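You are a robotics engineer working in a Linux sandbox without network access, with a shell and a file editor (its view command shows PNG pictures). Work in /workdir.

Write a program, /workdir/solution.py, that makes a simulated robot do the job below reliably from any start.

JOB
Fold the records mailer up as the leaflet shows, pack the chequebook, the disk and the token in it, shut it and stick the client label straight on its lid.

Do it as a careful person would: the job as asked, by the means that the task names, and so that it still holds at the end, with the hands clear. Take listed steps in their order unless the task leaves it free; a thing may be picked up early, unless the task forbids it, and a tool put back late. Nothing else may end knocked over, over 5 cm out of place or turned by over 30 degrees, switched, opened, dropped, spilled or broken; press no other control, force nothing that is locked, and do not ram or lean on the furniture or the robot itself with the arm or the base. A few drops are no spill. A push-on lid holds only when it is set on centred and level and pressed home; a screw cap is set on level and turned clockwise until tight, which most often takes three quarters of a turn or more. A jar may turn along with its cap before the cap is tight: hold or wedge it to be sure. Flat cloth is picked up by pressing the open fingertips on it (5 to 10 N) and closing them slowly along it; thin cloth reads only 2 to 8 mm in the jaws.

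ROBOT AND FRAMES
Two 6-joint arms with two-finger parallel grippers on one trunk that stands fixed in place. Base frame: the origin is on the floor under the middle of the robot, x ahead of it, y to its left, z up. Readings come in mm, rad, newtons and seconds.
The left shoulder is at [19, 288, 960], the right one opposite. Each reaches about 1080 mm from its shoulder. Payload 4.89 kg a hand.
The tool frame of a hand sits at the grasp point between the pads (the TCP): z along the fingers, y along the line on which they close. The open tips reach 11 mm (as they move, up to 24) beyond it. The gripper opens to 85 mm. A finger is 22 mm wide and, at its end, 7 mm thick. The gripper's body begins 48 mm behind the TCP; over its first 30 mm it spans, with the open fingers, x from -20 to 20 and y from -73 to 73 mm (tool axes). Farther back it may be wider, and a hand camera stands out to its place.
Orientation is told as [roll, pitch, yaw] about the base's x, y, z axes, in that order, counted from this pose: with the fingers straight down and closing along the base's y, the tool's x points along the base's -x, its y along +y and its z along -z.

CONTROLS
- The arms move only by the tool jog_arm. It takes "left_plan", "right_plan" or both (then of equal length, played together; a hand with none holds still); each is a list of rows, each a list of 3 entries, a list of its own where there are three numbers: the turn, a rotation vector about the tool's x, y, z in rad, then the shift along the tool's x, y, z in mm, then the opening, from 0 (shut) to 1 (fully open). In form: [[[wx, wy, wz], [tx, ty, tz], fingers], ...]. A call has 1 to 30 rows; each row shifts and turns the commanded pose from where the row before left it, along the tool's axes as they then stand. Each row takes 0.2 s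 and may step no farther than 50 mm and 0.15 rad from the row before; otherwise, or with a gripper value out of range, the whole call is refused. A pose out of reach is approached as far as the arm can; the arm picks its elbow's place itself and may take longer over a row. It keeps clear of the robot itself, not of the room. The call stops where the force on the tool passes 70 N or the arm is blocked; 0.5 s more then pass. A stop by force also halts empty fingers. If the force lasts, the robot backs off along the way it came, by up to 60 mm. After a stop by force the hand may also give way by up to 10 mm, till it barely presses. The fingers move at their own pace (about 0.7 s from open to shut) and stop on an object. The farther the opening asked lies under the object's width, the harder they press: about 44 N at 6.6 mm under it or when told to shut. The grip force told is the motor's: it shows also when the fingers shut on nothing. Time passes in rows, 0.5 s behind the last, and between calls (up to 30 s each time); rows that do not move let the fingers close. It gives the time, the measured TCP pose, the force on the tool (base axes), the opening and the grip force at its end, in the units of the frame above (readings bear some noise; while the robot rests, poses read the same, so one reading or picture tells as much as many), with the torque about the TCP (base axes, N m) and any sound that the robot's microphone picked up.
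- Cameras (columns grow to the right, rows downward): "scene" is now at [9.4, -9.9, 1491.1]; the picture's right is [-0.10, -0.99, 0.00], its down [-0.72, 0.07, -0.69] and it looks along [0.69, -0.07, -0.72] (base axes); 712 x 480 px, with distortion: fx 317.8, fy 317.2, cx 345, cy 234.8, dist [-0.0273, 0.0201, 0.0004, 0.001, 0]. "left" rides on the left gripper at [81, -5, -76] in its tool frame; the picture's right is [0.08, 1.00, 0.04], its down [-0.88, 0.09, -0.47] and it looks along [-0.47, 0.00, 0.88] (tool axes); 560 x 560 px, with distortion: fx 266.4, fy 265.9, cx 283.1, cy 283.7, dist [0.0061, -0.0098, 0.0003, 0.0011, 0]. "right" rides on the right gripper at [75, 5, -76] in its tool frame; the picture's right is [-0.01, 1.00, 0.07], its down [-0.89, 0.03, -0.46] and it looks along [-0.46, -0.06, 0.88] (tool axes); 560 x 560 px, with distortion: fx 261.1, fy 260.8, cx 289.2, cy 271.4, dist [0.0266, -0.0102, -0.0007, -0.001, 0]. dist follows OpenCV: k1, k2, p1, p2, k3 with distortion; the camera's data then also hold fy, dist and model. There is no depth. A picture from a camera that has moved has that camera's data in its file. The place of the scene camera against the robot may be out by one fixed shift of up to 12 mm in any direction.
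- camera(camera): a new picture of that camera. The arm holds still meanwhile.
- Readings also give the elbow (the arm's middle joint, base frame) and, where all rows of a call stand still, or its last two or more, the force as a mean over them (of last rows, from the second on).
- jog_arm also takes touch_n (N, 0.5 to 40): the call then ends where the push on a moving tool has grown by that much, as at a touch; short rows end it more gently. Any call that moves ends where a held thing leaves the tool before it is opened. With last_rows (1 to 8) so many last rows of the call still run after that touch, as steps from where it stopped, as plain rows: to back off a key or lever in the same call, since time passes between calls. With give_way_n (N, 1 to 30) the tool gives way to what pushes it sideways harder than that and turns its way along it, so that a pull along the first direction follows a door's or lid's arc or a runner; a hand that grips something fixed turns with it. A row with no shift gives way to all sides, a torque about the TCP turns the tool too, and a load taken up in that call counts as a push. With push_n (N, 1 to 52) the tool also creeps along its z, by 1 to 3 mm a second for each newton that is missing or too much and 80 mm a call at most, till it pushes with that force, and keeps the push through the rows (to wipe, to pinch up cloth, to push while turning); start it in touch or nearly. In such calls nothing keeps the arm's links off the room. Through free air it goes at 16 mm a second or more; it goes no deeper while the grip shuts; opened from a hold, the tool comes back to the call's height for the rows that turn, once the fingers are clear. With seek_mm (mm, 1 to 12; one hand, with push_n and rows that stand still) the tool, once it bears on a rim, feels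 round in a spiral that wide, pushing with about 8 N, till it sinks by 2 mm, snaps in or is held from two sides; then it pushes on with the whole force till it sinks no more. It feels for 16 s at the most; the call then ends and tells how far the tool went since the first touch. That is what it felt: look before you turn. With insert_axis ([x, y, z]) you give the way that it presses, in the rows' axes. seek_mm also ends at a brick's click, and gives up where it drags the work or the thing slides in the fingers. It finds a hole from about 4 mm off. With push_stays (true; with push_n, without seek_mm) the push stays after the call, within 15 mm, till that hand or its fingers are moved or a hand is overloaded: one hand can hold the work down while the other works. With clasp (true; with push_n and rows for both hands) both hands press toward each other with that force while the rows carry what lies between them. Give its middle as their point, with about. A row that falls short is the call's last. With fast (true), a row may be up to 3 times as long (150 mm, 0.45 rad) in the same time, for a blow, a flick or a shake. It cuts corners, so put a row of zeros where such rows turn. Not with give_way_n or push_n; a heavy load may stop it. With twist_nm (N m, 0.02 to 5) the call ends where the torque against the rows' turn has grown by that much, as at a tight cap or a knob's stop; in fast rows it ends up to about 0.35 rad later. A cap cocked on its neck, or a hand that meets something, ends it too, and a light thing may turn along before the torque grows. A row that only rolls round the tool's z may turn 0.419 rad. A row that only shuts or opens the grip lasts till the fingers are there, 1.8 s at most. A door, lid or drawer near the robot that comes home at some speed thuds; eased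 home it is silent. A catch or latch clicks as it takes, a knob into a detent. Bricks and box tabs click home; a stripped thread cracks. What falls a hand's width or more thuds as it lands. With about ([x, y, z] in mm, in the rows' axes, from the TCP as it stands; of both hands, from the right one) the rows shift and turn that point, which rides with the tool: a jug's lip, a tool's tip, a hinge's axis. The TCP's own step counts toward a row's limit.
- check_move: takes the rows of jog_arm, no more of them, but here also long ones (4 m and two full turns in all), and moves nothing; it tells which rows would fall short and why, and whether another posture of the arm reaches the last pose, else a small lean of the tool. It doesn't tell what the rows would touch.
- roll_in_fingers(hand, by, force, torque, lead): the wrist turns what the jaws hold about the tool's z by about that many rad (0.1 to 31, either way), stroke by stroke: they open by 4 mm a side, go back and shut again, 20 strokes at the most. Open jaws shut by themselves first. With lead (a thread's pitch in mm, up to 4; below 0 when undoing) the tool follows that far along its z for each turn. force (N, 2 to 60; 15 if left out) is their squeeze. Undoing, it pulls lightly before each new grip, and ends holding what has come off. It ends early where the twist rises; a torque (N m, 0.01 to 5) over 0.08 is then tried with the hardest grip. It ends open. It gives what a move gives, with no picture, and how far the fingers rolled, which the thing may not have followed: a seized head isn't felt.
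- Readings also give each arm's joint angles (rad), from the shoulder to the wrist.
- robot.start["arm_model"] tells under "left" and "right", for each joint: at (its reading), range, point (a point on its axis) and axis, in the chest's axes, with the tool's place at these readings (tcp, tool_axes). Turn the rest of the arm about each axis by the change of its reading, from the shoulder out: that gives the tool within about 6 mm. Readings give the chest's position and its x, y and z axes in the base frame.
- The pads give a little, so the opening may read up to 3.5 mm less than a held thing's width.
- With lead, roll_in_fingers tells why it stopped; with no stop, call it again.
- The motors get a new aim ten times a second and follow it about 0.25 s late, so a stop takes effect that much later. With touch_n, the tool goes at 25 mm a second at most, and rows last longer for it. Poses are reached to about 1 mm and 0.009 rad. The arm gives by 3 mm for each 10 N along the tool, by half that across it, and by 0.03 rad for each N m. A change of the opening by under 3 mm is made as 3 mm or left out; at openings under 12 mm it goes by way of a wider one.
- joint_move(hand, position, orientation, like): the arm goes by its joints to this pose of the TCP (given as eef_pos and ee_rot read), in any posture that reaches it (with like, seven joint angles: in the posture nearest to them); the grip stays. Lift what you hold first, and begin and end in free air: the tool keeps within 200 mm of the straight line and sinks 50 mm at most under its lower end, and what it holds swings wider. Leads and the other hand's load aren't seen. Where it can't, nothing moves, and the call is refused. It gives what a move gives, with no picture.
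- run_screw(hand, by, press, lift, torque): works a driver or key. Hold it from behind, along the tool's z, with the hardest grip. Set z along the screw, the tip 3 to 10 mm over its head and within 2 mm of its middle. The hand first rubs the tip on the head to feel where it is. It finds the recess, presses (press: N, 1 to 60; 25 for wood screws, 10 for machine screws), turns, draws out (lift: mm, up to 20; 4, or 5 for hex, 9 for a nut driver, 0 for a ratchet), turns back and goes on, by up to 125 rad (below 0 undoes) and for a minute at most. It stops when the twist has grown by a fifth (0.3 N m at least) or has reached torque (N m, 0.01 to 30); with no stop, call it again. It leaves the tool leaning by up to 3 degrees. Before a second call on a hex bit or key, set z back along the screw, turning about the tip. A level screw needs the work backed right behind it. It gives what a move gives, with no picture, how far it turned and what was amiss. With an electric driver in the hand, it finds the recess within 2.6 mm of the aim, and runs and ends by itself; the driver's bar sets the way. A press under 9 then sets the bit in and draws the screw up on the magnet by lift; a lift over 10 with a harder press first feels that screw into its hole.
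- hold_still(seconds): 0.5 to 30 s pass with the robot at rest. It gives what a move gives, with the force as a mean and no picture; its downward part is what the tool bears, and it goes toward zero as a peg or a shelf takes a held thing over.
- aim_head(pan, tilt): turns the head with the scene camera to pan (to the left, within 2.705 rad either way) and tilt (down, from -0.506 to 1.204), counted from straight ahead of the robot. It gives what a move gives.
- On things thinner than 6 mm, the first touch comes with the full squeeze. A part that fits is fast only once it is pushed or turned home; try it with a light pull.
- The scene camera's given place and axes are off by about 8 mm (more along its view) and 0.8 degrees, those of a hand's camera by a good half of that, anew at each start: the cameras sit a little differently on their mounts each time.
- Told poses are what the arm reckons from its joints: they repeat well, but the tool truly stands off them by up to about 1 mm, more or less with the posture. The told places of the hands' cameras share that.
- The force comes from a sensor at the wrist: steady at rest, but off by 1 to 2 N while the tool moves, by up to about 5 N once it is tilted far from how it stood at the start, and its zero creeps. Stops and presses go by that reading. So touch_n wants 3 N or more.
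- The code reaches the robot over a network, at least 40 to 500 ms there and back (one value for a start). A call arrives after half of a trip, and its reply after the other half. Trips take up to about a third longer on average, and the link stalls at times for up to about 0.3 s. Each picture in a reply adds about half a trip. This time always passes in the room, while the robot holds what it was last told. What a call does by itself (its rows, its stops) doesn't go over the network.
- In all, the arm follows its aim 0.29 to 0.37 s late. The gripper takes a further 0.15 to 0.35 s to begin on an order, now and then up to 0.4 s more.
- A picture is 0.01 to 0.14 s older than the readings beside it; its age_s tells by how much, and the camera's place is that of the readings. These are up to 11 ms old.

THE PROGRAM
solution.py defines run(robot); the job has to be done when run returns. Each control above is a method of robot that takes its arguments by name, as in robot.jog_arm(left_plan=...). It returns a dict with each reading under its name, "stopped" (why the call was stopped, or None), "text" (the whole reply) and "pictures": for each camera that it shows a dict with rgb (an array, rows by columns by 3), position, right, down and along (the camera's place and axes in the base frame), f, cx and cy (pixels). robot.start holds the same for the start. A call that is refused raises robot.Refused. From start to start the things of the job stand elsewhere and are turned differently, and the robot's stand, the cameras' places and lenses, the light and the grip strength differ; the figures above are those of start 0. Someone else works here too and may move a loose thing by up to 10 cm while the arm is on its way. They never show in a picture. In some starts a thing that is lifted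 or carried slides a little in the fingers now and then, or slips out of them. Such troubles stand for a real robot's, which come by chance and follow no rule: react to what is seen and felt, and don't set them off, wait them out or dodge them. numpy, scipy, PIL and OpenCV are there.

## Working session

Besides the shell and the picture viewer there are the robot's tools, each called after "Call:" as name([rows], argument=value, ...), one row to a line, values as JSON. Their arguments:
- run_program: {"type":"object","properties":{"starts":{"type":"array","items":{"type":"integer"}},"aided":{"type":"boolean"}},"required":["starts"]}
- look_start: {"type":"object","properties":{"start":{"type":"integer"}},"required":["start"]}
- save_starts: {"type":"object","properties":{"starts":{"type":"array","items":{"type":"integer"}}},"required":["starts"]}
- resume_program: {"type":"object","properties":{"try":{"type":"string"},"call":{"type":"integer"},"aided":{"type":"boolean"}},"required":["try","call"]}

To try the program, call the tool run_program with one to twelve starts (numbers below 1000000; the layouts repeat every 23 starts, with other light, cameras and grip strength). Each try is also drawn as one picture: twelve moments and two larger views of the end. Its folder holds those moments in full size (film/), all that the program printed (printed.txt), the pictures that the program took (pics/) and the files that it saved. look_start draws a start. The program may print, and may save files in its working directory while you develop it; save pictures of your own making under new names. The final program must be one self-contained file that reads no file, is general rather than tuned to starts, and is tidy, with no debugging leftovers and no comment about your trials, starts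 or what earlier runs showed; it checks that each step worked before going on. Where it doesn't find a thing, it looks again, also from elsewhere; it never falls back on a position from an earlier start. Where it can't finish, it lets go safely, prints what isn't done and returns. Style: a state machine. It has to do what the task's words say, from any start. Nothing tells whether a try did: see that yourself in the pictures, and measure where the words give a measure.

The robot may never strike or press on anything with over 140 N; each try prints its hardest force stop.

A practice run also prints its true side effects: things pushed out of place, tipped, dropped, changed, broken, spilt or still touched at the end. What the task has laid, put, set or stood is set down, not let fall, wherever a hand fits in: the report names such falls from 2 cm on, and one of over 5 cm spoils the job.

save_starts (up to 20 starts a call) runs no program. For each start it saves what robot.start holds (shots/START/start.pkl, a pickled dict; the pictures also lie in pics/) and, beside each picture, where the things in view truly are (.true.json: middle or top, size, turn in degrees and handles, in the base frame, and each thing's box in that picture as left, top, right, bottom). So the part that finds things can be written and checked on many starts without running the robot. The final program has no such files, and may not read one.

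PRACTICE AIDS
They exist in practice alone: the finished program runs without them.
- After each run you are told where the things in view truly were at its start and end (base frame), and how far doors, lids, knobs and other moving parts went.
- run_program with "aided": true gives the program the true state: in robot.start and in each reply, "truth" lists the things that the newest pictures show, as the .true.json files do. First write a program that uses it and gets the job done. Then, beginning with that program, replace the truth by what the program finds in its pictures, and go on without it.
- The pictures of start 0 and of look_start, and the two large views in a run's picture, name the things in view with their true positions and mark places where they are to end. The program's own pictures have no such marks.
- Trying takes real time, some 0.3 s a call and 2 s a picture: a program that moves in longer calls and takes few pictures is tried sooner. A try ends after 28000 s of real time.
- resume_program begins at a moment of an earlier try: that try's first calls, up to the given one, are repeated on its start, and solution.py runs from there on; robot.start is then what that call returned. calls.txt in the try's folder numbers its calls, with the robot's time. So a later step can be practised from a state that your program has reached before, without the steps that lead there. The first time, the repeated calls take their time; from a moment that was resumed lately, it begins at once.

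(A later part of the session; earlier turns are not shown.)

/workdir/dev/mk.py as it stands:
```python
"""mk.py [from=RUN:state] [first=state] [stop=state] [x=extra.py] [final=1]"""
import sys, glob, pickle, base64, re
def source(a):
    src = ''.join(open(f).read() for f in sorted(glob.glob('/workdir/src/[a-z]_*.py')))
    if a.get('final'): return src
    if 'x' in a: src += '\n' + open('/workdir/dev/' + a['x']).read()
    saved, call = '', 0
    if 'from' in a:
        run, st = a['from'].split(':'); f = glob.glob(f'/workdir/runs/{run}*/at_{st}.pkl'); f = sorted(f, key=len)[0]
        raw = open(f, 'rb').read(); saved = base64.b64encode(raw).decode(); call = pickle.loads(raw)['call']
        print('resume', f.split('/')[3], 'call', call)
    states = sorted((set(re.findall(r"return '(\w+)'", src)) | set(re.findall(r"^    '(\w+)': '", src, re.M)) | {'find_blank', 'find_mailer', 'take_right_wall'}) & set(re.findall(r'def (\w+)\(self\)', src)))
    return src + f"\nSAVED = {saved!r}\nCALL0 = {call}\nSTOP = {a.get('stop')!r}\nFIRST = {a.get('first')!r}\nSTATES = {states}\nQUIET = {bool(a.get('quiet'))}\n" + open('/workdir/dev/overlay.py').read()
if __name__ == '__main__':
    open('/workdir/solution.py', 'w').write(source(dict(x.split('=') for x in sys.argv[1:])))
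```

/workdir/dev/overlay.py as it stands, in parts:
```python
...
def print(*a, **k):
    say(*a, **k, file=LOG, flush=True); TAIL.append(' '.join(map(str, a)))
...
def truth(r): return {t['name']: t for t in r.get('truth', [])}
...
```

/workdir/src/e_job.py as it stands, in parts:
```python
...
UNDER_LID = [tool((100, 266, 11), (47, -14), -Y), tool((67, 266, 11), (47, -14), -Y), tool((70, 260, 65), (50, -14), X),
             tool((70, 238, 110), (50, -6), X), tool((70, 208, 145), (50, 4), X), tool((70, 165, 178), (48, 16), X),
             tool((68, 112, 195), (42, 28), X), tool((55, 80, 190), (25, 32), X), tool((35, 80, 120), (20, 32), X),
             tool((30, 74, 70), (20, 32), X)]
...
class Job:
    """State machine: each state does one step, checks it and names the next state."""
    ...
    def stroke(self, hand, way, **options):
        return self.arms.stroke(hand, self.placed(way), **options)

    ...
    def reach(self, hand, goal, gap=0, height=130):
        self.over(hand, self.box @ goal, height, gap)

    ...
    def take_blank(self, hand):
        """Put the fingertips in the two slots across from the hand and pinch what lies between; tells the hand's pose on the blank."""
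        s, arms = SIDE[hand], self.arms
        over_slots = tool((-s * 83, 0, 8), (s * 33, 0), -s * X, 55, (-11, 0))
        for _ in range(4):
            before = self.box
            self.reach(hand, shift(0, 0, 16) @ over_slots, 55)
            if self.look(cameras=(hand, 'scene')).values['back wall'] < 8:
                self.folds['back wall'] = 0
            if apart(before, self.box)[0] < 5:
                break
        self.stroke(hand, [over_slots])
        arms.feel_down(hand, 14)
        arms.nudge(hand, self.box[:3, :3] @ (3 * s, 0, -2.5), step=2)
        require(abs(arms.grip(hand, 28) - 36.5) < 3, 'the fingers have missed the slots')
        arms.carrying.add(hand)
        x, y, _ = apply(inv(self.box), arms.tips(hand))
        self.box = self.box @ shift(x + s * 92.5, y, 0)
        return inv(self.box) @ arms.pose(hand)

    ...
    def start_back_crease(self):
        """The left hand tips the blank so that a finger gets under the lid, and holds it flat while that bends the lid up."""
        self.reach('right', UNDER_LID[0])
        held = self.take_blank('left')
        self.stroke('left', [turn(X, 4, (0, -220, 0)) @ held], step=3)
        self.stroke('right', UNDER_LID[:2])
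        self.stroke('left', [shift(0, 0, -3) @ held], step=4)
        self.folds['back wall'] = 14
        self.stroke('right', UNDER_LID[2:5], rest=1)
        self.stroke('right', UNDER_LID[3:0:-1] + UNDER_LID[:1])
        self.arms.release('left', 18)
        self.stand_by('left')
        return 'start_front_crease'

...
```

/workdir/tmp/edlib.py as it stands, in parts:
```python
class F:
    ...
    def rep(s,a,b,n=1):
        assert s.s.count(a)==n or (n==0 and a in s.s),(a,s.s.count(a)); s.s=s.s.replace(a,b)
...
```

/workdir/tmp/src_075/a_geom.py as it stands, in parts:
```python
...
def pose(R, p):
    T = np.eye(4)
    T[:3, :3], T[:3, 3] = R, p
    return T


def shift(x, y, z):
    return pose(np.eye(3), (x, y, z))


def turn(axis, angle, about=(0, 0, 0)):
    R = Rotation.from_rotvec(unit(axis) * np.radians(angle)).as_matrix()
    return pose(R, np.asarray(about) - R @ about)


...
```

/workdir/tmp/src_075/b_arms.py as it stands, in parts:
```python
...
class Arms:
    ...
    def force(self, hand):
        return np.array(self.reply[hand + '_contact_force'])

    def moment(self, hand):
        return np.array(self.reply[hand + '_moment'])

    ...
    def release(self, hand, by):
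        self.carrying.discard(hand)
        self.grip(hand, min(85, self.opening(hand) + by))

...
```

```bash
cd /workdir && f=$(ls -d runs/* | tail -1)/log.txt; grep -hE "XX|EYE|take_blan:14" $f | cut -c1-170 | head -22; tail -42 $f | grep -v stand_by | cut -c1-120
```

```text
101 EYE mailer match 0.70 moved 3.9 -0.2 y0.1 err -2.0 0.0 -0.1 y-0.5
105 take_blan:14 L 90,0,8 F-2,-4,8 g36.7 M(-2,0,0 y1 t0) 
XX moment [0.21, 0.09, 0.12] {'right lid wing': 28, 'front wall': 11, 'lid': 28}
111 EYE mailer match 0.69 moved 1.8 -1.6 y0.4 err -1.6 0.2 -0.1 y0.1
115 take_blan:14 L 90,0,7 F-2,-3,9 g36.7 
XX moment [0.17, 0.12, 0.09] {'right lid wing': 26, 'front wall': 6, 'lid': 20}
121 EYE mailer match 0.70 moved 1.8 -0.4 y0.0 err -1.9 0.0 -0.1 y0.1
125 take_blan:14 L 90,1,7 F-2,-4,8 g36.7 M(-3,0,0 y0 t0) 
XX moment [0.19, 0.08, 0.1] {'right lid wing': 29, 'front wall': 11, 'lid': 29}
131 EYE mailer match 0.69 moved 2.8 -0.2 y-0.0 err -2.1 0.7 -0.1 y0.1
135 take_blan:14 L 90,0,7 F-2,-4,9 g36.7 M(-2,0,0 y0 t0) 
XX the left hand lost what it held
139 EYE mailer match 0.70 moved 3.9 3.1 y1.2 err -1.6 0.7 -0.1 y-0.1
143 take_blan:14 L 90,0,8 F-2,-4,9 g36.7 M(-3,0,0 y0 t0) 
XX moment [0.17, 0.09, 0.08] {'right lid wing': 27, 'tuck flap': 31, 'front wall': 11}
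149 EYE mailer match 0.70 moved 1.7 -0.7 y-0.1 err -1.8 0.3 -0.1 y0.0
153 take_blan:14 L 91,1,8 F-1,-2,8 g36.7 
XX moment [0.16, 0.09, 0.1] {'right lid wing': 29, 'front wall': 10, 'tuck flap': 34}
160 EYE mailer match 0.70 moved 1.9 -1.5 y0.5 err -1.5 0.5 -0.1 y-0.5
164 take_blan:14 L 90,1,7 F-2,-3,8 g36.7 M(-2,0,0 y1 t0) 
185 EYE mailer match 0.78 moved -1.8 2.1 y-0.1 err -0.2 -1.1 -0.1 y-0.4 F=20 B=13
198 EYE mailer match 0.64 moved -0.3 -1.9 y-0.0 err 0.1 0.8 -0.1 y-0.4 F=21 B=81 Lid=-15 LBe=-38 RBe=-38
156 start_bac:9 L 91,-0,10 F1,-2,1 g54.7 M(0,-1,0 y0 t0) 
157 start_bac:2 R 100,266,11 F0,0,0 g0.0 
158 take_blan:6 L 92,1,30 F1,-2,1 g54.7 
160 EYE mailer match 0.70 moved 1.9 -1.5 y0.5 err -1.5 0.5 -0.1 y-0.5
161 take_blan:11 L 92,-0,14 F1,-2,1 g54.7 M(-1,0,0 y0 t0) 
162 take_blan:12 L 91,0,8 F0,-2,1 g54.7 left hand): the force on the tool changed 
163 take_blan:13 L 91,1,7 F3,-3,4 g54.7 
164 take_blan:14 L 90,1,7 F-2,-3,8 g36.7 M(-2,0,0 y1 t0) 
165 start_bac:4 L 94,-1,23 F1,-2,0 g36.7 M(1,-2,15 y1 t4) 
166 start_bac:5 R 67,266,11 F1,0,0 g0.0 M(1,-2,14 y1 t4) 
167 start_bac:6 L 92,0,8 F1,-2,5 g36.7 M(-1,-1,0 y1 t0) B=6 Lid=4 
168 start_bac:8 R 70,207,146 F1,1,-1 g0.0 B=40 Lid=12 
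169 start_bac:9 R 100,266,11 F0,0,0 g0.0 B=14 Tk=1 
170 start_bac:10 L 90,0,10 F1,-2,1 g54.7 M(-2,-1,0 y1 t0) 
== start_front_crease call 172 t=345
173 start_fro:3 L -45,-143,45 F1,-2,1 g0.0 LT=0.8 
174 start_fro:4 R 60,200,12 F0,0,0 g0.0 M(-2,1,13 y1 t13) 
175 start_fro:5 L -30,-142,10 F1,-1,1 g0.0 M(-2,1,14 y1 t14) 
176 start_fro:6 L -30,-119,12 F0,-2,1 g0.0 
177 hold_base:1 R 40,24,10 F0,-1,5 g0.0 M(-2,1,10 y1 t9) F=4 
178 hold_base:2 R 39,24,2 F-1,-11,33 g0.0 M(-2,1,0 y0 t0) F=26 B=13 
179 hold_base:2 R 39,24,2 F-2,0,33 g0.0 
180 start_fro:9 L -30,-106,36 F1,-3,-2 g0.0 F=49 
181 start_fro:10 L -46,-141,45 F1,-2,0 g0.0 F=22 
185 EYE mailer match 0.78 moved -1.8 2.1 y-0.1 err -0.2 -1.1 -0.1 y-0.4 F=20 B=13
== raise_back_wall call 185 t=370
186 hold_base:1 L -26,-40,14 F0,0,1 g40.0 M(0,-1,0 y0 t0) 
187 hold_base:2 L -24,-40,10 F-3,-3,32 g42.8 
188 hold_base:2 L -25,-40,10 F-3,-1,33 g42.8 
189 raise_bac:2 R 41,18,11 F0,0,-1 g0.0 
190 raise_bac:2 R 100,267,11 F0,0,0 g0.0 
191 raise_bac:3 R 55,80,190 F1,1,-1 g0.0 B=80 Lid=10 
192 raise_bac:4 R 30,74,70 F0,1,0 g0.0 B=84 Lid=8 
193 raise_bac:6 R 30,14,21 F-3,6,23 g0.0 B=160 Lid=-41 LBe=-75 RBe=-75 
194 raise_bac:7 R 170,125,40 F0,-1,0 g0.0 B=81 RBe=-36 
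198 EYE mailer match 0.64 moved -0.3 -1.9 y-0.0 err 0.1 0.8 -0.1 y-0.4 F=21 B=81 Lid=-15 LBe=-38 RBe=-38
== raise_front_wall call 198 t=404
END B=81 Lid=-15 Tk=1 LT=1 F=22 LBe=-36 RBe=-36 LI=1
```

```bash
cd /workdir && cat > tmp/ed.py <<'E'
from edlib import *
with F('src/e_job.py') as f:
    f.rep("[turn(X, 4, (0, -220, 0)) @ held]", "[turn((1, -1, 0), 4.3, (-185, -53, 0)) @ held]")
    f.rep("shift(x + s * 92.5, y, 0)", "shift(x + s * 92.2, y, 0)")
E
PYTHONPATH=tmp python3 tmp/ed.py
cat > dev/x_tip.py <<'E'

def start_back_crease(self):
    arms = self.arms
    self.reach('right', UNDER_LID[0])
    for i in range(12):
        try:
            held = self.take_blank('left')
            self.stroke('left', [turn((1, -1, 0), 4.3, (-185, -53, 0)) @ held], step=3, rest=2)
            t = truth(arms.reply); m = arms.moment('left'); f = arms.force('left')
            self.stroke('left', [held], step=4); arms.release('left', 18)
            print('XX moment', (self.box[:3, :3].T @ (m - arms.moment('left'))).round(2).tolist(), (f - arms.force('left')).round(1), {k[15:]: round(t[k]['centre'][2] - self.box[2, 3]) for k in t if k[15:] in ('tuck flap', 'lid', 'right lid wing', 'left inner wall', 'front wall', 'left front ear')})
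        except Trouble as e:
            print('XX', e); arms.aim['left'] = arms.pose('left')
    return 'done'
Job.start_back_crease = start_back_crease
E
python3 dev/mk.py from=080_start120:start_back_crease x=x_tip.py
```

```text
resume 080_start120 call 96
```

Call:
resume_program(try="080_start120", call=96, aided=true)

```text
start 120: the program ran to its end; ended at 408 s after 122 calls; force stops 0; side effects: records is still touched; picture: runs/083_start120/film.png
truly, at the start (base frame, mm): records mailer middle [746.0, -462.0, 731.0], turned -50.0 degrees; chequebook middle [686.0, -57.0, 737.0], turned -5.0 degrees; records mailer inside top [749.0, -460.0, 732.0], turned -50.0 degrees; disk middle [545.0, -119.0, 736.0], turned 176.0 degrees; token middle [785.0, -151.0, 737.0], turned 27.0 degrees; client label middle [1008.0, -566.0, 800.0], turned -50.0 degrees; records mailer left front ear middle [602.0, -434.0, 731.0], turned to -0.0 degrees (shut 90.0, open 0.0); records mailer front wall middle [675.0, -522.0, 731.0], turned to 0.0 degrees (shut 90.0, open 0.0); records mailer left outer wall middle [665.0, -366.0, 731.0], turned to -0.0 degrees (shut 90.0, open 0.0); records mailer left wall top middle [641.0, -337.0, 731.0], turned to -0.0 degrees (shut 90.0, open 0.0); records mailer left inner wall middle [617.0, -309.0, 731.0], turned to -0.0 degrees (shut 90.0, open 0.0); records mailer right front ear middle [749.0, -609.0, 731.0], turned to -0.0 degrees (shut 90.0, open 0.0); records mailer left back ear middle [743.0, -316.0, 731.0], turned to 0.0 degrees (shut 90.0, open 0.0); records mailer left lid wing middle [820.0, -262.0, 731.0], turned to 0.0 degrees (shut 90.0, open 0.0); blue desk pad middle [816.0,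 -408.0, 727.0], turned -50.0 degrees; records mailer back wall middle [818.0, -402.0, 731.0], turned to -0.0 degrees (shut 90.0, open 0.0)
truly, at the end (base frame, mm): records mailer middle [632.0, -240.0, 731.0], turned -93.0 degrees; chequebook middle [345.0, -146.0, 733.0], turned 40.0 degrees; records mailer inside top [636.0, -240.0, 733.0], turned -93.0 degrees; disk middle [425.0, -85.0, 733.0], turned -134.0 degrees; token middle [491.0, -21.0, 733.0], turned 41.0 degrees; client label middle [1008.0, -566.0, 800.0], turned -50.0 degrees; records mailer right outer wall middle [625.0, -365.0, 731.0], turned to 0.1 degrees (shut 90.0, open 0.0); records mailer right lid wing middle [812.0, -355.0, 731.0], turned to 0.3 degrees (shut 90.0, open 0.0); blue desk pad middle [816.0, -408.0, 727.0], turned -50.0 degrees; records mailer right wall top middle [623.0, -403.0, 731.0], turned to -0.0 degrees (shut 90.0, open 0.0); records mailer right front ear middle [534.0, -348.0, 731.0], turned to 0.3 degrees (shut 90.0, open 0.0); records mailer right back ear middle [718.0, -359.0, 731.0], turned to 0.3 degrees (shut 90.0, open 0.0); records mailer right inner wall middle [621.0, -440.0, 731.0], turned to -0.0 degrees (shut 90.0, open 0.0); records mailer front wall middle [539.0, -235.0, 731.0], turned to 0.4 degrees (shut 90.0, open 0.0); records mailer back wall middle [726.0, -245.0, 731.0], turned to -0.1 degrees (shut 90.0, open 0.0); records mailer tuck flap middle [906.0, -255.0, 731.0], turned to 0.0 degrees (shut 90.0, open 0.0)
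truly, parts that move: records mailer left front ear turns from 90 (shut) to 0 (open) degrees: -0 at the start, -0 to -0 on the way, -0 at the end; records mailer front wall turns from 90 (shut) to 0 (open) degrees: 0 at the start, 0 to 0.4 on the way, 0.4 at the end; records mailer left outer wall turns from 90 (shut) to 0 (open) degrees: -0 at the start, -0 to -0 on the way, -0 at the end; records mailer left wall top turns from 90 (shut) to 0 (open) degrees: -0 at the start, -0 to -0 on the way, -0 at the end; records mailer left inner wall turns from 90 (shut) to 0 (open) degrees: -0 at the start, -0 to -0 on the way, -0 at the end; records mailer right front ear turns from 90 (shut) to 0 (open) degrees: -0 at the start, -0 to 0.3 on the way, 0.3 at the end; records mailer left back ear turns from 90 (shut) to 0 (open) degrees: 0 at the start, 0 to 0 on the way, 0 at the end; records mailer left lid wing turns from 90 (shut) to 0 (open) degrees: 0 at the start, 0 to 0 on the way, 0 at the end
== start_back_crease call 96 t=208
```

```bash
cd /workdir && f=$(ls -d runs/* | tail -1)/log.txt; grep -hE "XX|left the tool" $f | cut -c1-170 | head -22
```

```text
XX moment [-0.01, -0.06, 0.03] [-0.2 -0.1 -0.7] {'right lid wing': 28, 'front wall': 10, 'lid': 23}
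XX moment [0.06, -0.12, 0.07] [-0.7  0.1 -1.2] {'right lid wing': 26, 'front wall': 10, 'lid': 21}
XX moment [-0.06, -0.08, -0.01] [ 0.2 -0.3 -1.3] {'right lid wing': 27, 'front wall': 9, 'lid': 22}
XX moment [0.01, -0.02, 0.06] [-0.5 -0.5 -1.1] {'right lid wing': 26, 'front wall': 10, 'lid': 21}
XX moment [-0.03, -0.06, 0.01] [-0.2 -0.4 -1.5] {'right lid wing': 28, 'front wall': 10, 'lid': 23}
XX moment [-0.14, -0.07, -0.05] [ 0.7 -0.3 -1. ] {'right lid wing': 27, 'front wall': 10, 'lid': 22}
XX moment [-0.05, -0.08, 0.0] [ 0.  -0.3 -1.1] {'right lid wing': 27, 'front wall': 10, 'lid': 23}
XX moment [-0.02, -0.1, 0.01] [-0.2 -0.1 -1.2] {'right lid wing': 27, 'front wall': 10, 'lid': 22}
XX moment [0.0, -0.07, 0.04] [-0.4 -0.2 -1. ] {'right lid wing': 28, 'front wall': 9, 'lid': 22}
XX moment [-0.04, -0.07, 0.01] [ 0.  -0.2 -1.2] {'right lid wing': 26, 'front wall': 10, 'lid': 21}
XX moment [0.04, -0.08, 0.06] [-0.6 -0.2 -1.3] {'right lid wing': 27, 'tuck flap': 26, 'front wall': 10}
XX moment [-0.07, -0.06, 0.0] [ 0.  -0.4 -1.4] {'right lid wing': 28, 'front wall': 10, 'tuck flap': 26}
```

```bash
cd /workdir && cp -r src tmp/src_083 && wc -l src/*.py && cat dev/mk.py
```

```text
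  107 src/a_geom.py
  117 src/b_arms.py
  285 src/c_shapes.py
  174 src/d_eyes.py
  860 src/e_job.py
 1543 total
"""mk.py [from=RUN:state] [first=state] [stop=state] [x=extra.py] [final=1]"""
import sys, glob, pickle, base64, re
def source(a):
    src = ''.join(open(f).read() for f in sorted(glob.glob('/workdir/src/[a-z]_*.py')))
    if a.get('final'): return src
    if 'x' in a: src += '\n' + open('/workdir/dev/' + a['x']).read()
    saved, call = '', 0
    if 'from' in a:
        run, st = a['from'].split(':'); f = glob.glob(f'/workdir/runs/{run}*/at_{st}.pkl'); f = sorted(f, key=len)[0]
        raw = open(f, 'rb').read(); saved = base64.b64encode(raw).decode(); call = pickle.loads(raw)['call']
        print('resume', f.split('/')[3], 'call', call)
    states = sorted((set(re.findall(r"return '(\w+)'", src)) | set(re.findall(r"^    '(\w+)': '", src, re.M)) | {'find_blank', 'find_mailer', 'take_right_wall'}) & set(re.findall(r'def (\w+)\(self\)', src)))
    return src + f"\nSAVED = {saved!r}\nCALL0 = {call}\nSTOP = {a.get('stop')!r}\nFIRST = {a.get('first')!r}\nSTATES = {states}\nQUIET = {bool(a.get('quiet'))}\n" + open('/workdir/dev/overlay.py').read()
if __name__ == '__main__':
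    open('/workdir/solution.py', 'w').write(source(dict(x.split('=') for x in sys.argv[1:])))
```

```bash
cd /workdir && sed -n 1,420p src/e_job.py
```

```text
# ---------------------------------------------------------------- the job

ITEMS = tuple(ITEM_SIZES)
WALL_REST = 85                             # where a well creased wall springs back to
SIDE_REST = (22, 42, 59)                   # the same for the three creases of a side that is let go unlocked
LID_REST = -16                             # the open lid leans back
LID_TOP = 72
LABEL_PLACE = shift(19, 3, LID_TOP)        # in the mailer's frame, as the leaflet shows it
BEFORE_FRONT_WALL = tool((-30, -142, 9), (-20, -45), -X)
OFF_FRONT_WALL = tool((-45, -142, 45), (-30, -15), -X)
# The right hand's way in under the tuck flap, up with the lid and down behind the back wall.
UNDER_LID = [tool((100, 266, 11), (47, -14), -Y), tool((67, 266, 11), (47, -14), -Y), tool((70, 260, 65), (50, -14), X),
             tool((70, 238, 110), (50, -6), X), tool((70, 208, 145), (50, 4), X), tool((70, 165, 178), (48, 16), X),
             tool((68, 112, 195), (42, 28), X), tool((55, 80, 190), (25, 32), X), tool((35, 80, 120), (20, 32), X),
             tool((30, 74, 70), (20, 32), X)]

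# Views: distance from the target, lean of the wrist, swing of that lean off the way to the arm, roll of the camera.
SURVEY_VIEWS = {'right': ((330, 20, 0, 0), (300, 30, 50, 75), (300, 30, -50, -75)), 'left': ((400, 42, 0, 0), (400, 42, 20, 70))}
LABEL_VIEWS = ((150, 34, 0, -60), (115, 42, 0, -105), (130, 38, 0, -90), (170, 36, 20, -90))

CARRY_STEP = 25                            # mm a row, with an item in the hand
ATTEMPTS = 6
RETRY_FROM = {'survey': 'find_blank', 'start_back_crease': 'fetch_blank', 'start_front_crease': 'fetch_blank',
              'square_walls': 'fold_left_ears', 'roll_right_wall': 'fold_left_ears', 'lock_right_wall': 'fold_left_ears',
              'roll_left_wall': 'take_right_wall', 'lock_left_wall': 'take_right_wall', 'stick_label': 'fetch_label'}


def both(name, angle):
    return {f'{side} {name}': angle for side in HANDS}


def side_folds(side, angles):
    return {f'{side} {name}': angle for name, angle in zip(('outer wall', 'wall top', 'inner wall'), angles)}


def footprint(slabs):
    return cv2.convexHull(np.concatenate(slabs)[:, 0, :2].astype(np.float32))


def crowds(item, outline, margin):
    """Whether the item, with a margin all round, reaches into a convex outline."""
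    grown = dict(item, length=item['length'] + 2 * margin, width=item['width'] + 2 * margin)
    return cv2.intersectConvexConvex(footprint(item_shape(grown)), outline)[0] > 0


def along_item(item, distance, **size):
    return dict(item, **values_of(place_of(item) @ shift(distance, 0, 0)), **size)


def lid_frame(angle):
    """In the mailer's frame: z runs from the lid's hinge along the lid, y out of its top."""
    return shift(0, 59, 70.5) @ turn(X, angle)


def flap_frame(lid, angle):
    return lid_frame(lid) @ shift(0, 0, 114.8) @ turn(X, angle)


def label_pinch(point, slant, gap=0):
    """The lower fingertip under the label at `point`; the hand is swung by `slant` in the plane of its pads."""
    return tool(point, (0, -62), -X, gap, (0, -gap / 2)) @ turn(Y, -slant, (0, 0, tip_reach(gap)))


class Job:
    """State machine: each state does one step, checks it and names the next state."""

    def __init__(self, robot):
        self.robot, self.arms, self.eyes = robot, Arms(robot), Eyes(robot)
        self.to_do = ['fold the mailer', *(f'pack the {name}' for name in ITEMS), 'shut the mailer', 'stick the label on']
        self.failures = Counter()
        self.resume = None                         # the state to go on with after a mishap
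        self.box = None                            # the mailer's frame
        self.folds = dict.fromkeys(CREASES, 0)
        self.locked = set()                        # creases that cannot spring back any more
        self.items = {}                            # as last seen
        self.surveyed = None
        self.desk_edge = None
        self.slant = 0                             # of the hand that holds the label

    # ---- moves in the mailer's frame

    def placed(self, way):
        return [w if np.ndim(w) == 0 else self.box @ w for w in way]

    def stroke(self, hand, way, **options):
        return self.arms.stroke(hand, self.placed(way), **options)

    def over(self, hand, goal, height, gap=None, step=45):
        """Rise to `height` over the pad, cross to `goal` (base frame) and come down on it."""
        def raised(T):
            return shift(0, 0, max(0, self.eyes.pad[2, 3] + height - T[2, 3])) @ T
        opening = [] if gap is None else [gap]
        self.arms.travel(hand, [raised(self.arms.pose(hand)), *opening, raised(goal), goal], step)

    def reach(self, hand, goal, gap=0, height=130):
        self.over(hand, self.box @ goal, height, gap)

    def work_place(self):
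        """On the near end of the desk pad, facing the robot: both arms reach the mailer there."""
        return self.eyes.pad @ level(-245, -30, 0, np.clip(-80 - yaw_of(self.eyes.pad), -65, -45))

    def nearer_hand(self):
        return min(HANDS, key=lambda hand: np.linalg.norm(self.work_place()[:2, 3] - self.arms.base[hand]))

    def stand_clear(self, hand):
        """Out of the other arm's way and of the head's view."""
        place = (520, self.work_place()[1, 3] - SIDE[hand] * 430, self.eyes.pad[2, 3] + 290)
        self.over(hand, tool(place), 250)

    def stand_by(self, hand, forward=18):
        """Over the work place, with the mailer in the hand's view."""
        s = SIDE[hand]
        self.over(hand, self.work_place() @ tool((0, 20, 20), (s * 32, -forward), (s, -0.6, 0)) @ shift(0, 0, -320), 200, 85)

    def pinch(self, hand, what):
        require(0.8 < self.arms.grip(hand, 0) < 5, f'the {what} is not in the jaws')

    def hold_base(self, hand, place, lean, camera, gap=0):
        self.reach(hand, touching((*place, 7), Z, lean, camera), gap)
        self.arms.press(hand, 32)

    def view(self, hand, target, distance, lean, swing, roll):
        """A shot of the target by this hand's camera."""
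        home = unit([*(self.arms.base[hand] - target[:2]), 0])
        leans = np.degrees(np.arctan(np.tan(np.radians(lean)) * apply(turn(Z, swing), home)[:2]))
        self.over(hand, tool(target, leans, apply(turn(Z, roll), home)) @ shift(0, 0, -distance), 200, 85)
        return self.eyes.shot(hand)

    def look(self, folds=(), cameras=CAMERAS):
        """Find the mailer anew, and check that the creases in `folds` have gone to about these angles."""
        expected = {**self.folds, **dict(folds)}
        fit = self.eyes.mailer(self.box, expected, {name for name in CREASES if expected[name]} - self.locked, cameras)
        self.box = place_of(fit.values)
        for name in CREASES:
            if expected[name] - self.folds[name] > 50:
                if_unfolded = fit.match_if(name, self.folds[name])
                require(fit.match > if_unfolded + 0.01 and abs(fit.values[name] - expected[name]) < 22,
                        f'the {name} has not stayed folded')
        self.folds = expected
        return fit

    # ---- finding the work

    def find_blank(self):
        looks = self.failures['find_blank'] + self.failures['survey']
        if looks:
            pan, tilt = self.robot.start['head pan, tilt']
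            self.robot.aim_head(pan=pan + (0.35, 0, -0.35)[looks % 3], tilt=tilt)
            for hand in HANDS:
                self.arms.travel(hand, [tool((480, -SIDE[hand] * 600, self.robot.start[hand + '_eef_pos'][2] + 40))])
        self.box = self.eyes.find_blank()
        return 'survey'

    def survey(self):
        shots = []
        for hand, views in SURVEY_VIEWS.items():
            self.stand_clear(OTHER[hand])
            shots += [self.view(hand, apply(self.box, (0, 70, 0)), *view) for view in views]
        self.stand_clear(hand)
        shots.append(self.eyes.shot('scene'))
        self.box = self.eyes.calibrate(shots, self.box, 30)
        self.surveyed = shots, self.box
        self.desk_edge = self.eyes.desk_edge(shots[-1])
        return 'clear_space'

    # ---- handling the items

    def note_items(self, shot, names, middle, size):
        """Remember where the shot shows these items outside the mailer; tells which it shows."""
        plane = self.eyes.pad @ shift(*middle[:2], -PAD_THICKNESS / 2)
        seen = {name: self.eyes.item(shot, name, plane, (size, size)) for name in names}
        base = footprint(mailer_shape(values_of(self.box))[:1])
        seen = {name: item for name, item in seen.items() if item and not (self.locked and crowds(item, base, -5))}
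        self.items.update(seen)
        return seen

    def find_items(self, hand, names):
        """Look down on the near end of the desk, from one place after another, till all of them have been seen."""
        missing = set(names)
        for middle in ((-390, -30, 0), (-330, 110, 0), (-400, -170, 0), (-480, 60, 0)):
            shot = self.view(hand, apply(self.eyes.pad, middle), 290, 0, 0, 0)
            missing -= set(self.note_items(shot, missing, middle, 640))
            if not missing:
                return
        self.stand_clear(hand)
        missing -= set(self.note_items(self.eyes.shot('scene'), missing, (-130, 0), 1000))
        require(not missing, 'not in view: ' + ', '.join(missing))

    def over_item(self, hand, item, height):
        """Fingers straight down across the item, with the camera on the side toward the arm."""
        place = place_of(item)
        camera = place[:3, 0] * np.sign((self.arms.base[hand] - place[:2, 3]) @ place[:2, 0])
        return tool(place[:3, 3] + height * Z, camera=camera, gap=item['width'])

    def pick(self, hand, name):
        """Take the item with the fingertips just off the desk. It may have been moved since it was last seen."""
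        arms = self.arms
        for _ in range(5):
            before = self.items[name]
            self.over(hand, self.over_item(hand, before, 46), 90, before['width'] + 20)
            if not self.note_items(self.eyes.shot(hand), [name], (inv(self.eyes.pad) @ place_of(before))[:, 3], 280):
                self.find_items(hand, [name])
            if apart(place_of(before), place_of(self.items[name]))[0] < 12:
                break
        else:
            raise Trouble(f'the {name} is not where it seemed to be')
        item = self.items[name]
        self.over(hand, self.over_item(hand, item, 24), arms.pose(hand)[2, 3] - item['z'], item['width'] + 20)
        arms.feel_down(hand, 32)
        if arms.tips(hand)[2] > item['z'] + 9:
            self.make_room(hand, name)
            raise Trouble(f'the fingers had no room beside the {name}')
        arms.nudge(hand, (tip_reach(item['width']) - tip_reach(arms.opening(hand)) + 1) * Z)
        require(abs(arms.grip(hand, item['width'] - 9) - item['width']) < 7, f'the {name} is not in the jaws')
        arms.carrying.add(hand)

    def can_slide(self, item, moved):
        """Whether the item stays on the desk, and runs neither against the pad's edge nor against the mailer."""
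        x, y = (inv(self.eyes.pad) @ place_of(moved))[:2, 3]
        edges = footprint(pad_shape(values_of(self.eyes.pad))), footprint(mailer_shape({**self.folds, **values_of(self.box)}))
        on_desk = x > self.desk_edge + 40 and abs(y) < PAD_SIZE[1] / 2 - 20
        return on_desk and all(crowds(moved, edge, -3) <= crowds(item, edge, -3) for edge in edges)

    def make_room(self, hand, name):
        """Push the item, or one beside it, lengthwise till the fingers have room on both its sides."""
        def free(shape, of_all_but, margin):
            return not any(crowds(shape, footprint(item_shape(after[other])), margin) for other in after if other != of_all_but)
        middle = place_of(self.items[name])[:3, 3]
        seen = self.note_items(self.view(hand, middle, 250, 0, 0, 0), ITEMS, apply(inv(self.eyes.pad), middle), 360)
        seen[name] = self.items[name]
        for distance, (mover, item), way in product(range(20, 91, 10), seen.items(), (1, -1)):
            pusher = along_item(item, -way * (item['length'] / 2 + 17), length=22, width=20)
            after = {**seen, mover: along_item(item, way * distance)}
            jaws = along_item(after[name], 0, length=22, width=after[name]['width'] + 36)
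            if free(pusher, mover, 9) and free(after[mover], mover, -2) and free(jaws, name, 4) and self.can_slide(item, after[mover]):
                self.over(hand, self.over_item(hand, pusher, 30), 90, pusher['width'])
                self.arms.feel_down(hand, 24)
                self.arms.nudge(hand, place_of(item)[:3, 0] * way * (distance + 6), step=6)
                return

    def set_down(self, hand):
        require(self.arms.feel_down(hand, 110, step=2), 'nothing was felt under the thing in the hand')
        self.arms.release(hand, 9)

    def is_parked(self, item):
        """Whether it lies in front of the pad, out of the way of the blank and of the hand that lifts its left side."""
        x, y = (inv(self.eyes.pad) @ place_of(item))[:2, 3]
        swept = footprint(mailer_shape(values_of(self.box)) + mailer_shape(values_of(self.work_place())))
        return x < -PAD_SIZE[0] / 2 - 45 and y < 130 and not crowds(item, swept, 3)

    def parking_place(self, hand, name):
        """A free place on the bare desk between the pad and the robot."""
        others = [footprint(item_shape(item)) for other, item in self.items.items() if other != name]
        for x, y in product((max(self.desk_edge + 55, -505), -430), range(-188, 130, 4)):
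            item = dict(self.items[name], **values_of(self.eyes.pad @ level(x, y, -PAD_THICKNESS, 90)))
            in_reach = np.linalg.norm(place_of(item)[:2, 3] - self.arms.base[hand]) > 300
            if in_reach and self.is_parked(item) and not any(crowds(item, other, 12) for other in others):
                return item
        raise Trouble(f'there is no room to put the {name} aside')

    def clear_space(self):
        hand = self.nearer_hand()
        self.stand_clear(OTHER[hand])
        self.find_items(hand, ITEMS)
        for name in ITEMS:
            if not self.is_parked(self.items[name]):
                place = self.parking_place(hand, name)
                self.pick(hand, name)
                self.over(hand, self.over_item(hand, place, 9), 47, step=CARRY_STEP)
                self.set_down(hand)
                self.items[name] = place
        return 'feel_height'

    # ---- folding

    def feel_height(self):
        """Touch the pad at the work place, and bring the cameras in line with that."""
        hand = self.nearer_hand()
        self.over(hand, self.work_place() @ tool((-40, -50, 12), camera=-Y, gap=20), 90, 20)
        require(self.arms.feel_down(hand, 20, step=2), 'the pad was not felt where it was seen')
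        shots, blank = self.surveyed
        rise = self.arms.tips(hand)[2] - blank[2, 3]
        require(abs(rise) < 7, 'something lies on the work place')
        self.box = self.eyes.calibrate(shots, shift(0, 0, rise) @ blank, 0.1)
        return 'fetch_blank'

    def take_blank(self, hand):
        """Put the fingertips in the two slots across from the hand and pinch what lies between; tells the hand's pose on the blank."""
        s, arms = SIDE[hand], self.arms
        over_slots = tool((-s * 83, 0, 8), (s * 33, 0), -s * X, 55, (-11, 0))
        for _ in range(4):
            before = self.box
            self.reach(hand, shift(0, 0, 16) @ over_slots, 55)
            if self.look(cameras=(hand, 'scene')).values['back wall'] < 8:
                self.folds['back wall'] = 0
            if apart(before, self.box)[0] < 5:
                break
        self.stroke(hand, [over_slots])
        arms.feel_down(hand, 14)
        arms.nudge(hand, self.box[:3, :3] @ (3 * s, 0, -2.5), step=2)
        require(abs(arms.grip(hand, 28) - 36.5) < 3, 'the fingers have missed the slots')
        arms.carrying.add(hand)
        x, y, _ = apply(inv(self.box), arms.tips(hand))
        self.box = self.box @ shift(x + s * 92.2, y, 0)
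        return inv(self.box) @ arms.pose(hand)

    def fetch_blank(self):
        hand, arms = 'right', self.arms
        self.stand_clear('left')
        held = self.take_blank(hand)
        try:
            arms.travel(hand, [shift(0, 0, 4) @ arms.pose(hand)])
            self.box = self.work_place()
            self.stroke(hand, [shift(0, 0, 4) @ held], rad=0.07)
            self.stroke(hand, [held])
        finally:
            self.box = place_of(dict(values_of(arms.pose(hand) @ inv(held)), z=self.box[2, 3]))
        arms.release(hand, 18)
        self.stand_by(hand)
        return 'start_back_crease'

    def wall_push(self, s, end, angle, lean, radius):
        """The fingers of side `s` behind the front (end -1) or the back wall (end 1) at this angle."""
        along = np.array([0, end * cos(angle), sin(angle)])
        behind = np.array([0, end * sin(angle), -cos(angle)])
        give = np.interp(angle, (130, 145, 162), (0, 7, 13))
        return touching((s * 30, end * 59, 1.5 - give) + radius * along + 1.5 * behind, behind, (s * 20, lean), s * X)

    def front_wall_arc(self, end):
        return [self.wall_push(-1, -1, a, np.interp(a, (70, 150), (-45, -10)), np.interp(a, (20, 90), (60, 54)))
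                for a in range(18, end + 1, 9)]

    def start_back_crease(self):
        """The left hand tips the blank so that a finger gets under the lid, and holds it flat while that bends the lid up."""
        self.reach('right', UNDER_LID[0])
        held = self.take_blank('left')
        self.stroke('left', [turn((1, -1, 0), 4.3, (-185, -53, 0)) @ held], step=3)
        self.stroke('right', UNDER_LID[:2])
        self.stroke('left', [shift(0, 0, -3) @ held], step=4)
        self.folds['back wall'] = 14
        self.stroke('right', UNDER_LID[2:5], rest=1)
        self.stroke('right', UNDER_LID[3:0:-1] + UNDER_LID[:1])
        self.arms.release('left', 18)
        self.stand_by('left')
        return 'start_front_crease'

    def start_front_crease(self):
        """Pressing the lid down rocks the base up, which lets a finger under the front wall."""
        arc = self.front_wall_arc(45)
        self.reach('left', OFF_FRONT_WALL, height=90)
        self.reach('right', touching((60, 200, 5), Z, (40, -14), -Y), height=100)
        self.stroke('left', [BEFORE_FRONT_WALL])
        self.stroke('left', arc[:1])
        self.folds['front wall'] = 17
        self.hold_base('right', (40, 24), (18, 0), -Y)
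        self.stroke('left', arc)
        self.stroke('left', arc[::-1] + [BEFORE_FRONT_WALL, OFF_FRONT_WALL])
        self.stand_by('left')
        seen = self.look().values
        require(seen['back wall'] > 5 and seen['front wall'] > 8, 'the long creases have not given')
        return 'raise_back_wall'

    def raise_back_wall(self):
        self.hold_base('left', (-25, -38), (0, -38), -Y, 40)
        self.reach('right', UNDER_LID[0])
        self.stroke('right', UNDER_LID[1:-2])
        self.stroke('right', UNDER_LID[-2:])
        arc = [self.wall_push(1, 1, a, np.interp(a, (90, 150), (32, 10)), 54) for a in range(90, 163, 9)]
        self.stroke('right', arc, rest=2)
        self.stroke('right', arc[::-1] + [tool((70, 95, 40), (35, 35), X), tool((170, 125, 40), (40, 25), X)])
        self.stand_by('right')
        self.look({'back wall': 81, 'lid': LID_REST, **both('back ear', -36)})
        return 'raise_front_wall'

    def raise_front_wall(self):
        self.hold_base('right', (40, 24), (18, 0), -Y)
        self.reach('left', OFF_FRONT_WALL, height=70)
        self.stroke('left', [BEFORE_FRONT_WALL])
        arc = self.front_wall_arc(162)
        self.stroke('left', arc, rest=2)
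        self.stroke('left', arc[:6:-1] + [tool((-30, -100, 45), (-20, -35), -X), OFF_FRONT_WALL])
        self.stand_by('left')
        self.stand_by('right')
        self.look({'front wall': WALL_REST, **both('front ear', -38)})
        return 'fold_right_ears'

    def ear_push(self, s, end, angle):
        wall = np.interp(angle, (110, 170), (80, 70)) if end > 0 else 80
        up = np.array([0, end * cos(wall), sin(wall)])
        inward = np.array([0, -end * sin(wall), cos(wall)])
        along = s * X * cos(angle) + inward * sin(angle)
        behind = s * X * sin(angle) - inward * cos(angle)
        lean = (s * 42, np.interp(angle, (20, 130), (0, -26)) if end > 0 else np.interp(angle, (110, 170), (0, 18)))
        height = np.interp(angle, (60, 140), (22, 15 if end > 0 else 33))
        return touching((s * 87.5, end * 59, 1.5) + height * up + 40 * along + 1.5 * behind, behind, lean, s * X)

    def on_front_wall(self, hand, angle, sunk=0):
        s = SIDE[hand]
        return shift(0, 0, -sunk) @ turn(X, 90 - angle, (0, -59, 1.5)) @ tool((s * 35, -59, 30), (s * 20, 0), s * X, 3)

    def fold_ears(self, hand):
        """Turn one side's ears in while the other hand holds the front wall."""
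        s, holder = SIDE[hand], OTHER[hand]
        self.reach(holder, self.on_front_wall(holder, WALL_REST), 30)
        self.pinch(holder, 'front wall')
        self.stroke(holder, [self.on_front_wall(holder, 80, sunk=4)])
        for end in (1, -1):
            self.reach(hand, tool((s * 158, end * 122, 24), (s * 42, 0), (s, -0.7, 0)), height=0)
            behind = tool((s * 115, end * 122, 24), (s * 42, 0), s * X)
            self.stroke(hand, [behind] + [self.ear_push(s, end, a) for a in np.linspace(-40, 174, 13)], rest=1)
            self.stroke(hand, [self.ear_push(s, end, a) for a in (150, 125, 100, 75)] + [tool((s * 165, end * 8, 30), (s * 42, 0), s * X)])

    def side_point(self, s, folds, radius):
        """A point on the back of an inner wall, and the normal there, with the side's three creases at `folds`."""
        angles = np.cumsum([*folds, -90])
        ways = np.column_stack([s * cos(angles), 0 * angles, sin(angles)])
        return np.array([s * 90.8, 0, 1.5]) + (69.2, 7.3, radius, 1.5) @ ways, ways[3]

    def side_push(self, s, folds, radius, lean, gap):
        """The upper finger behind the inner wall."""
```

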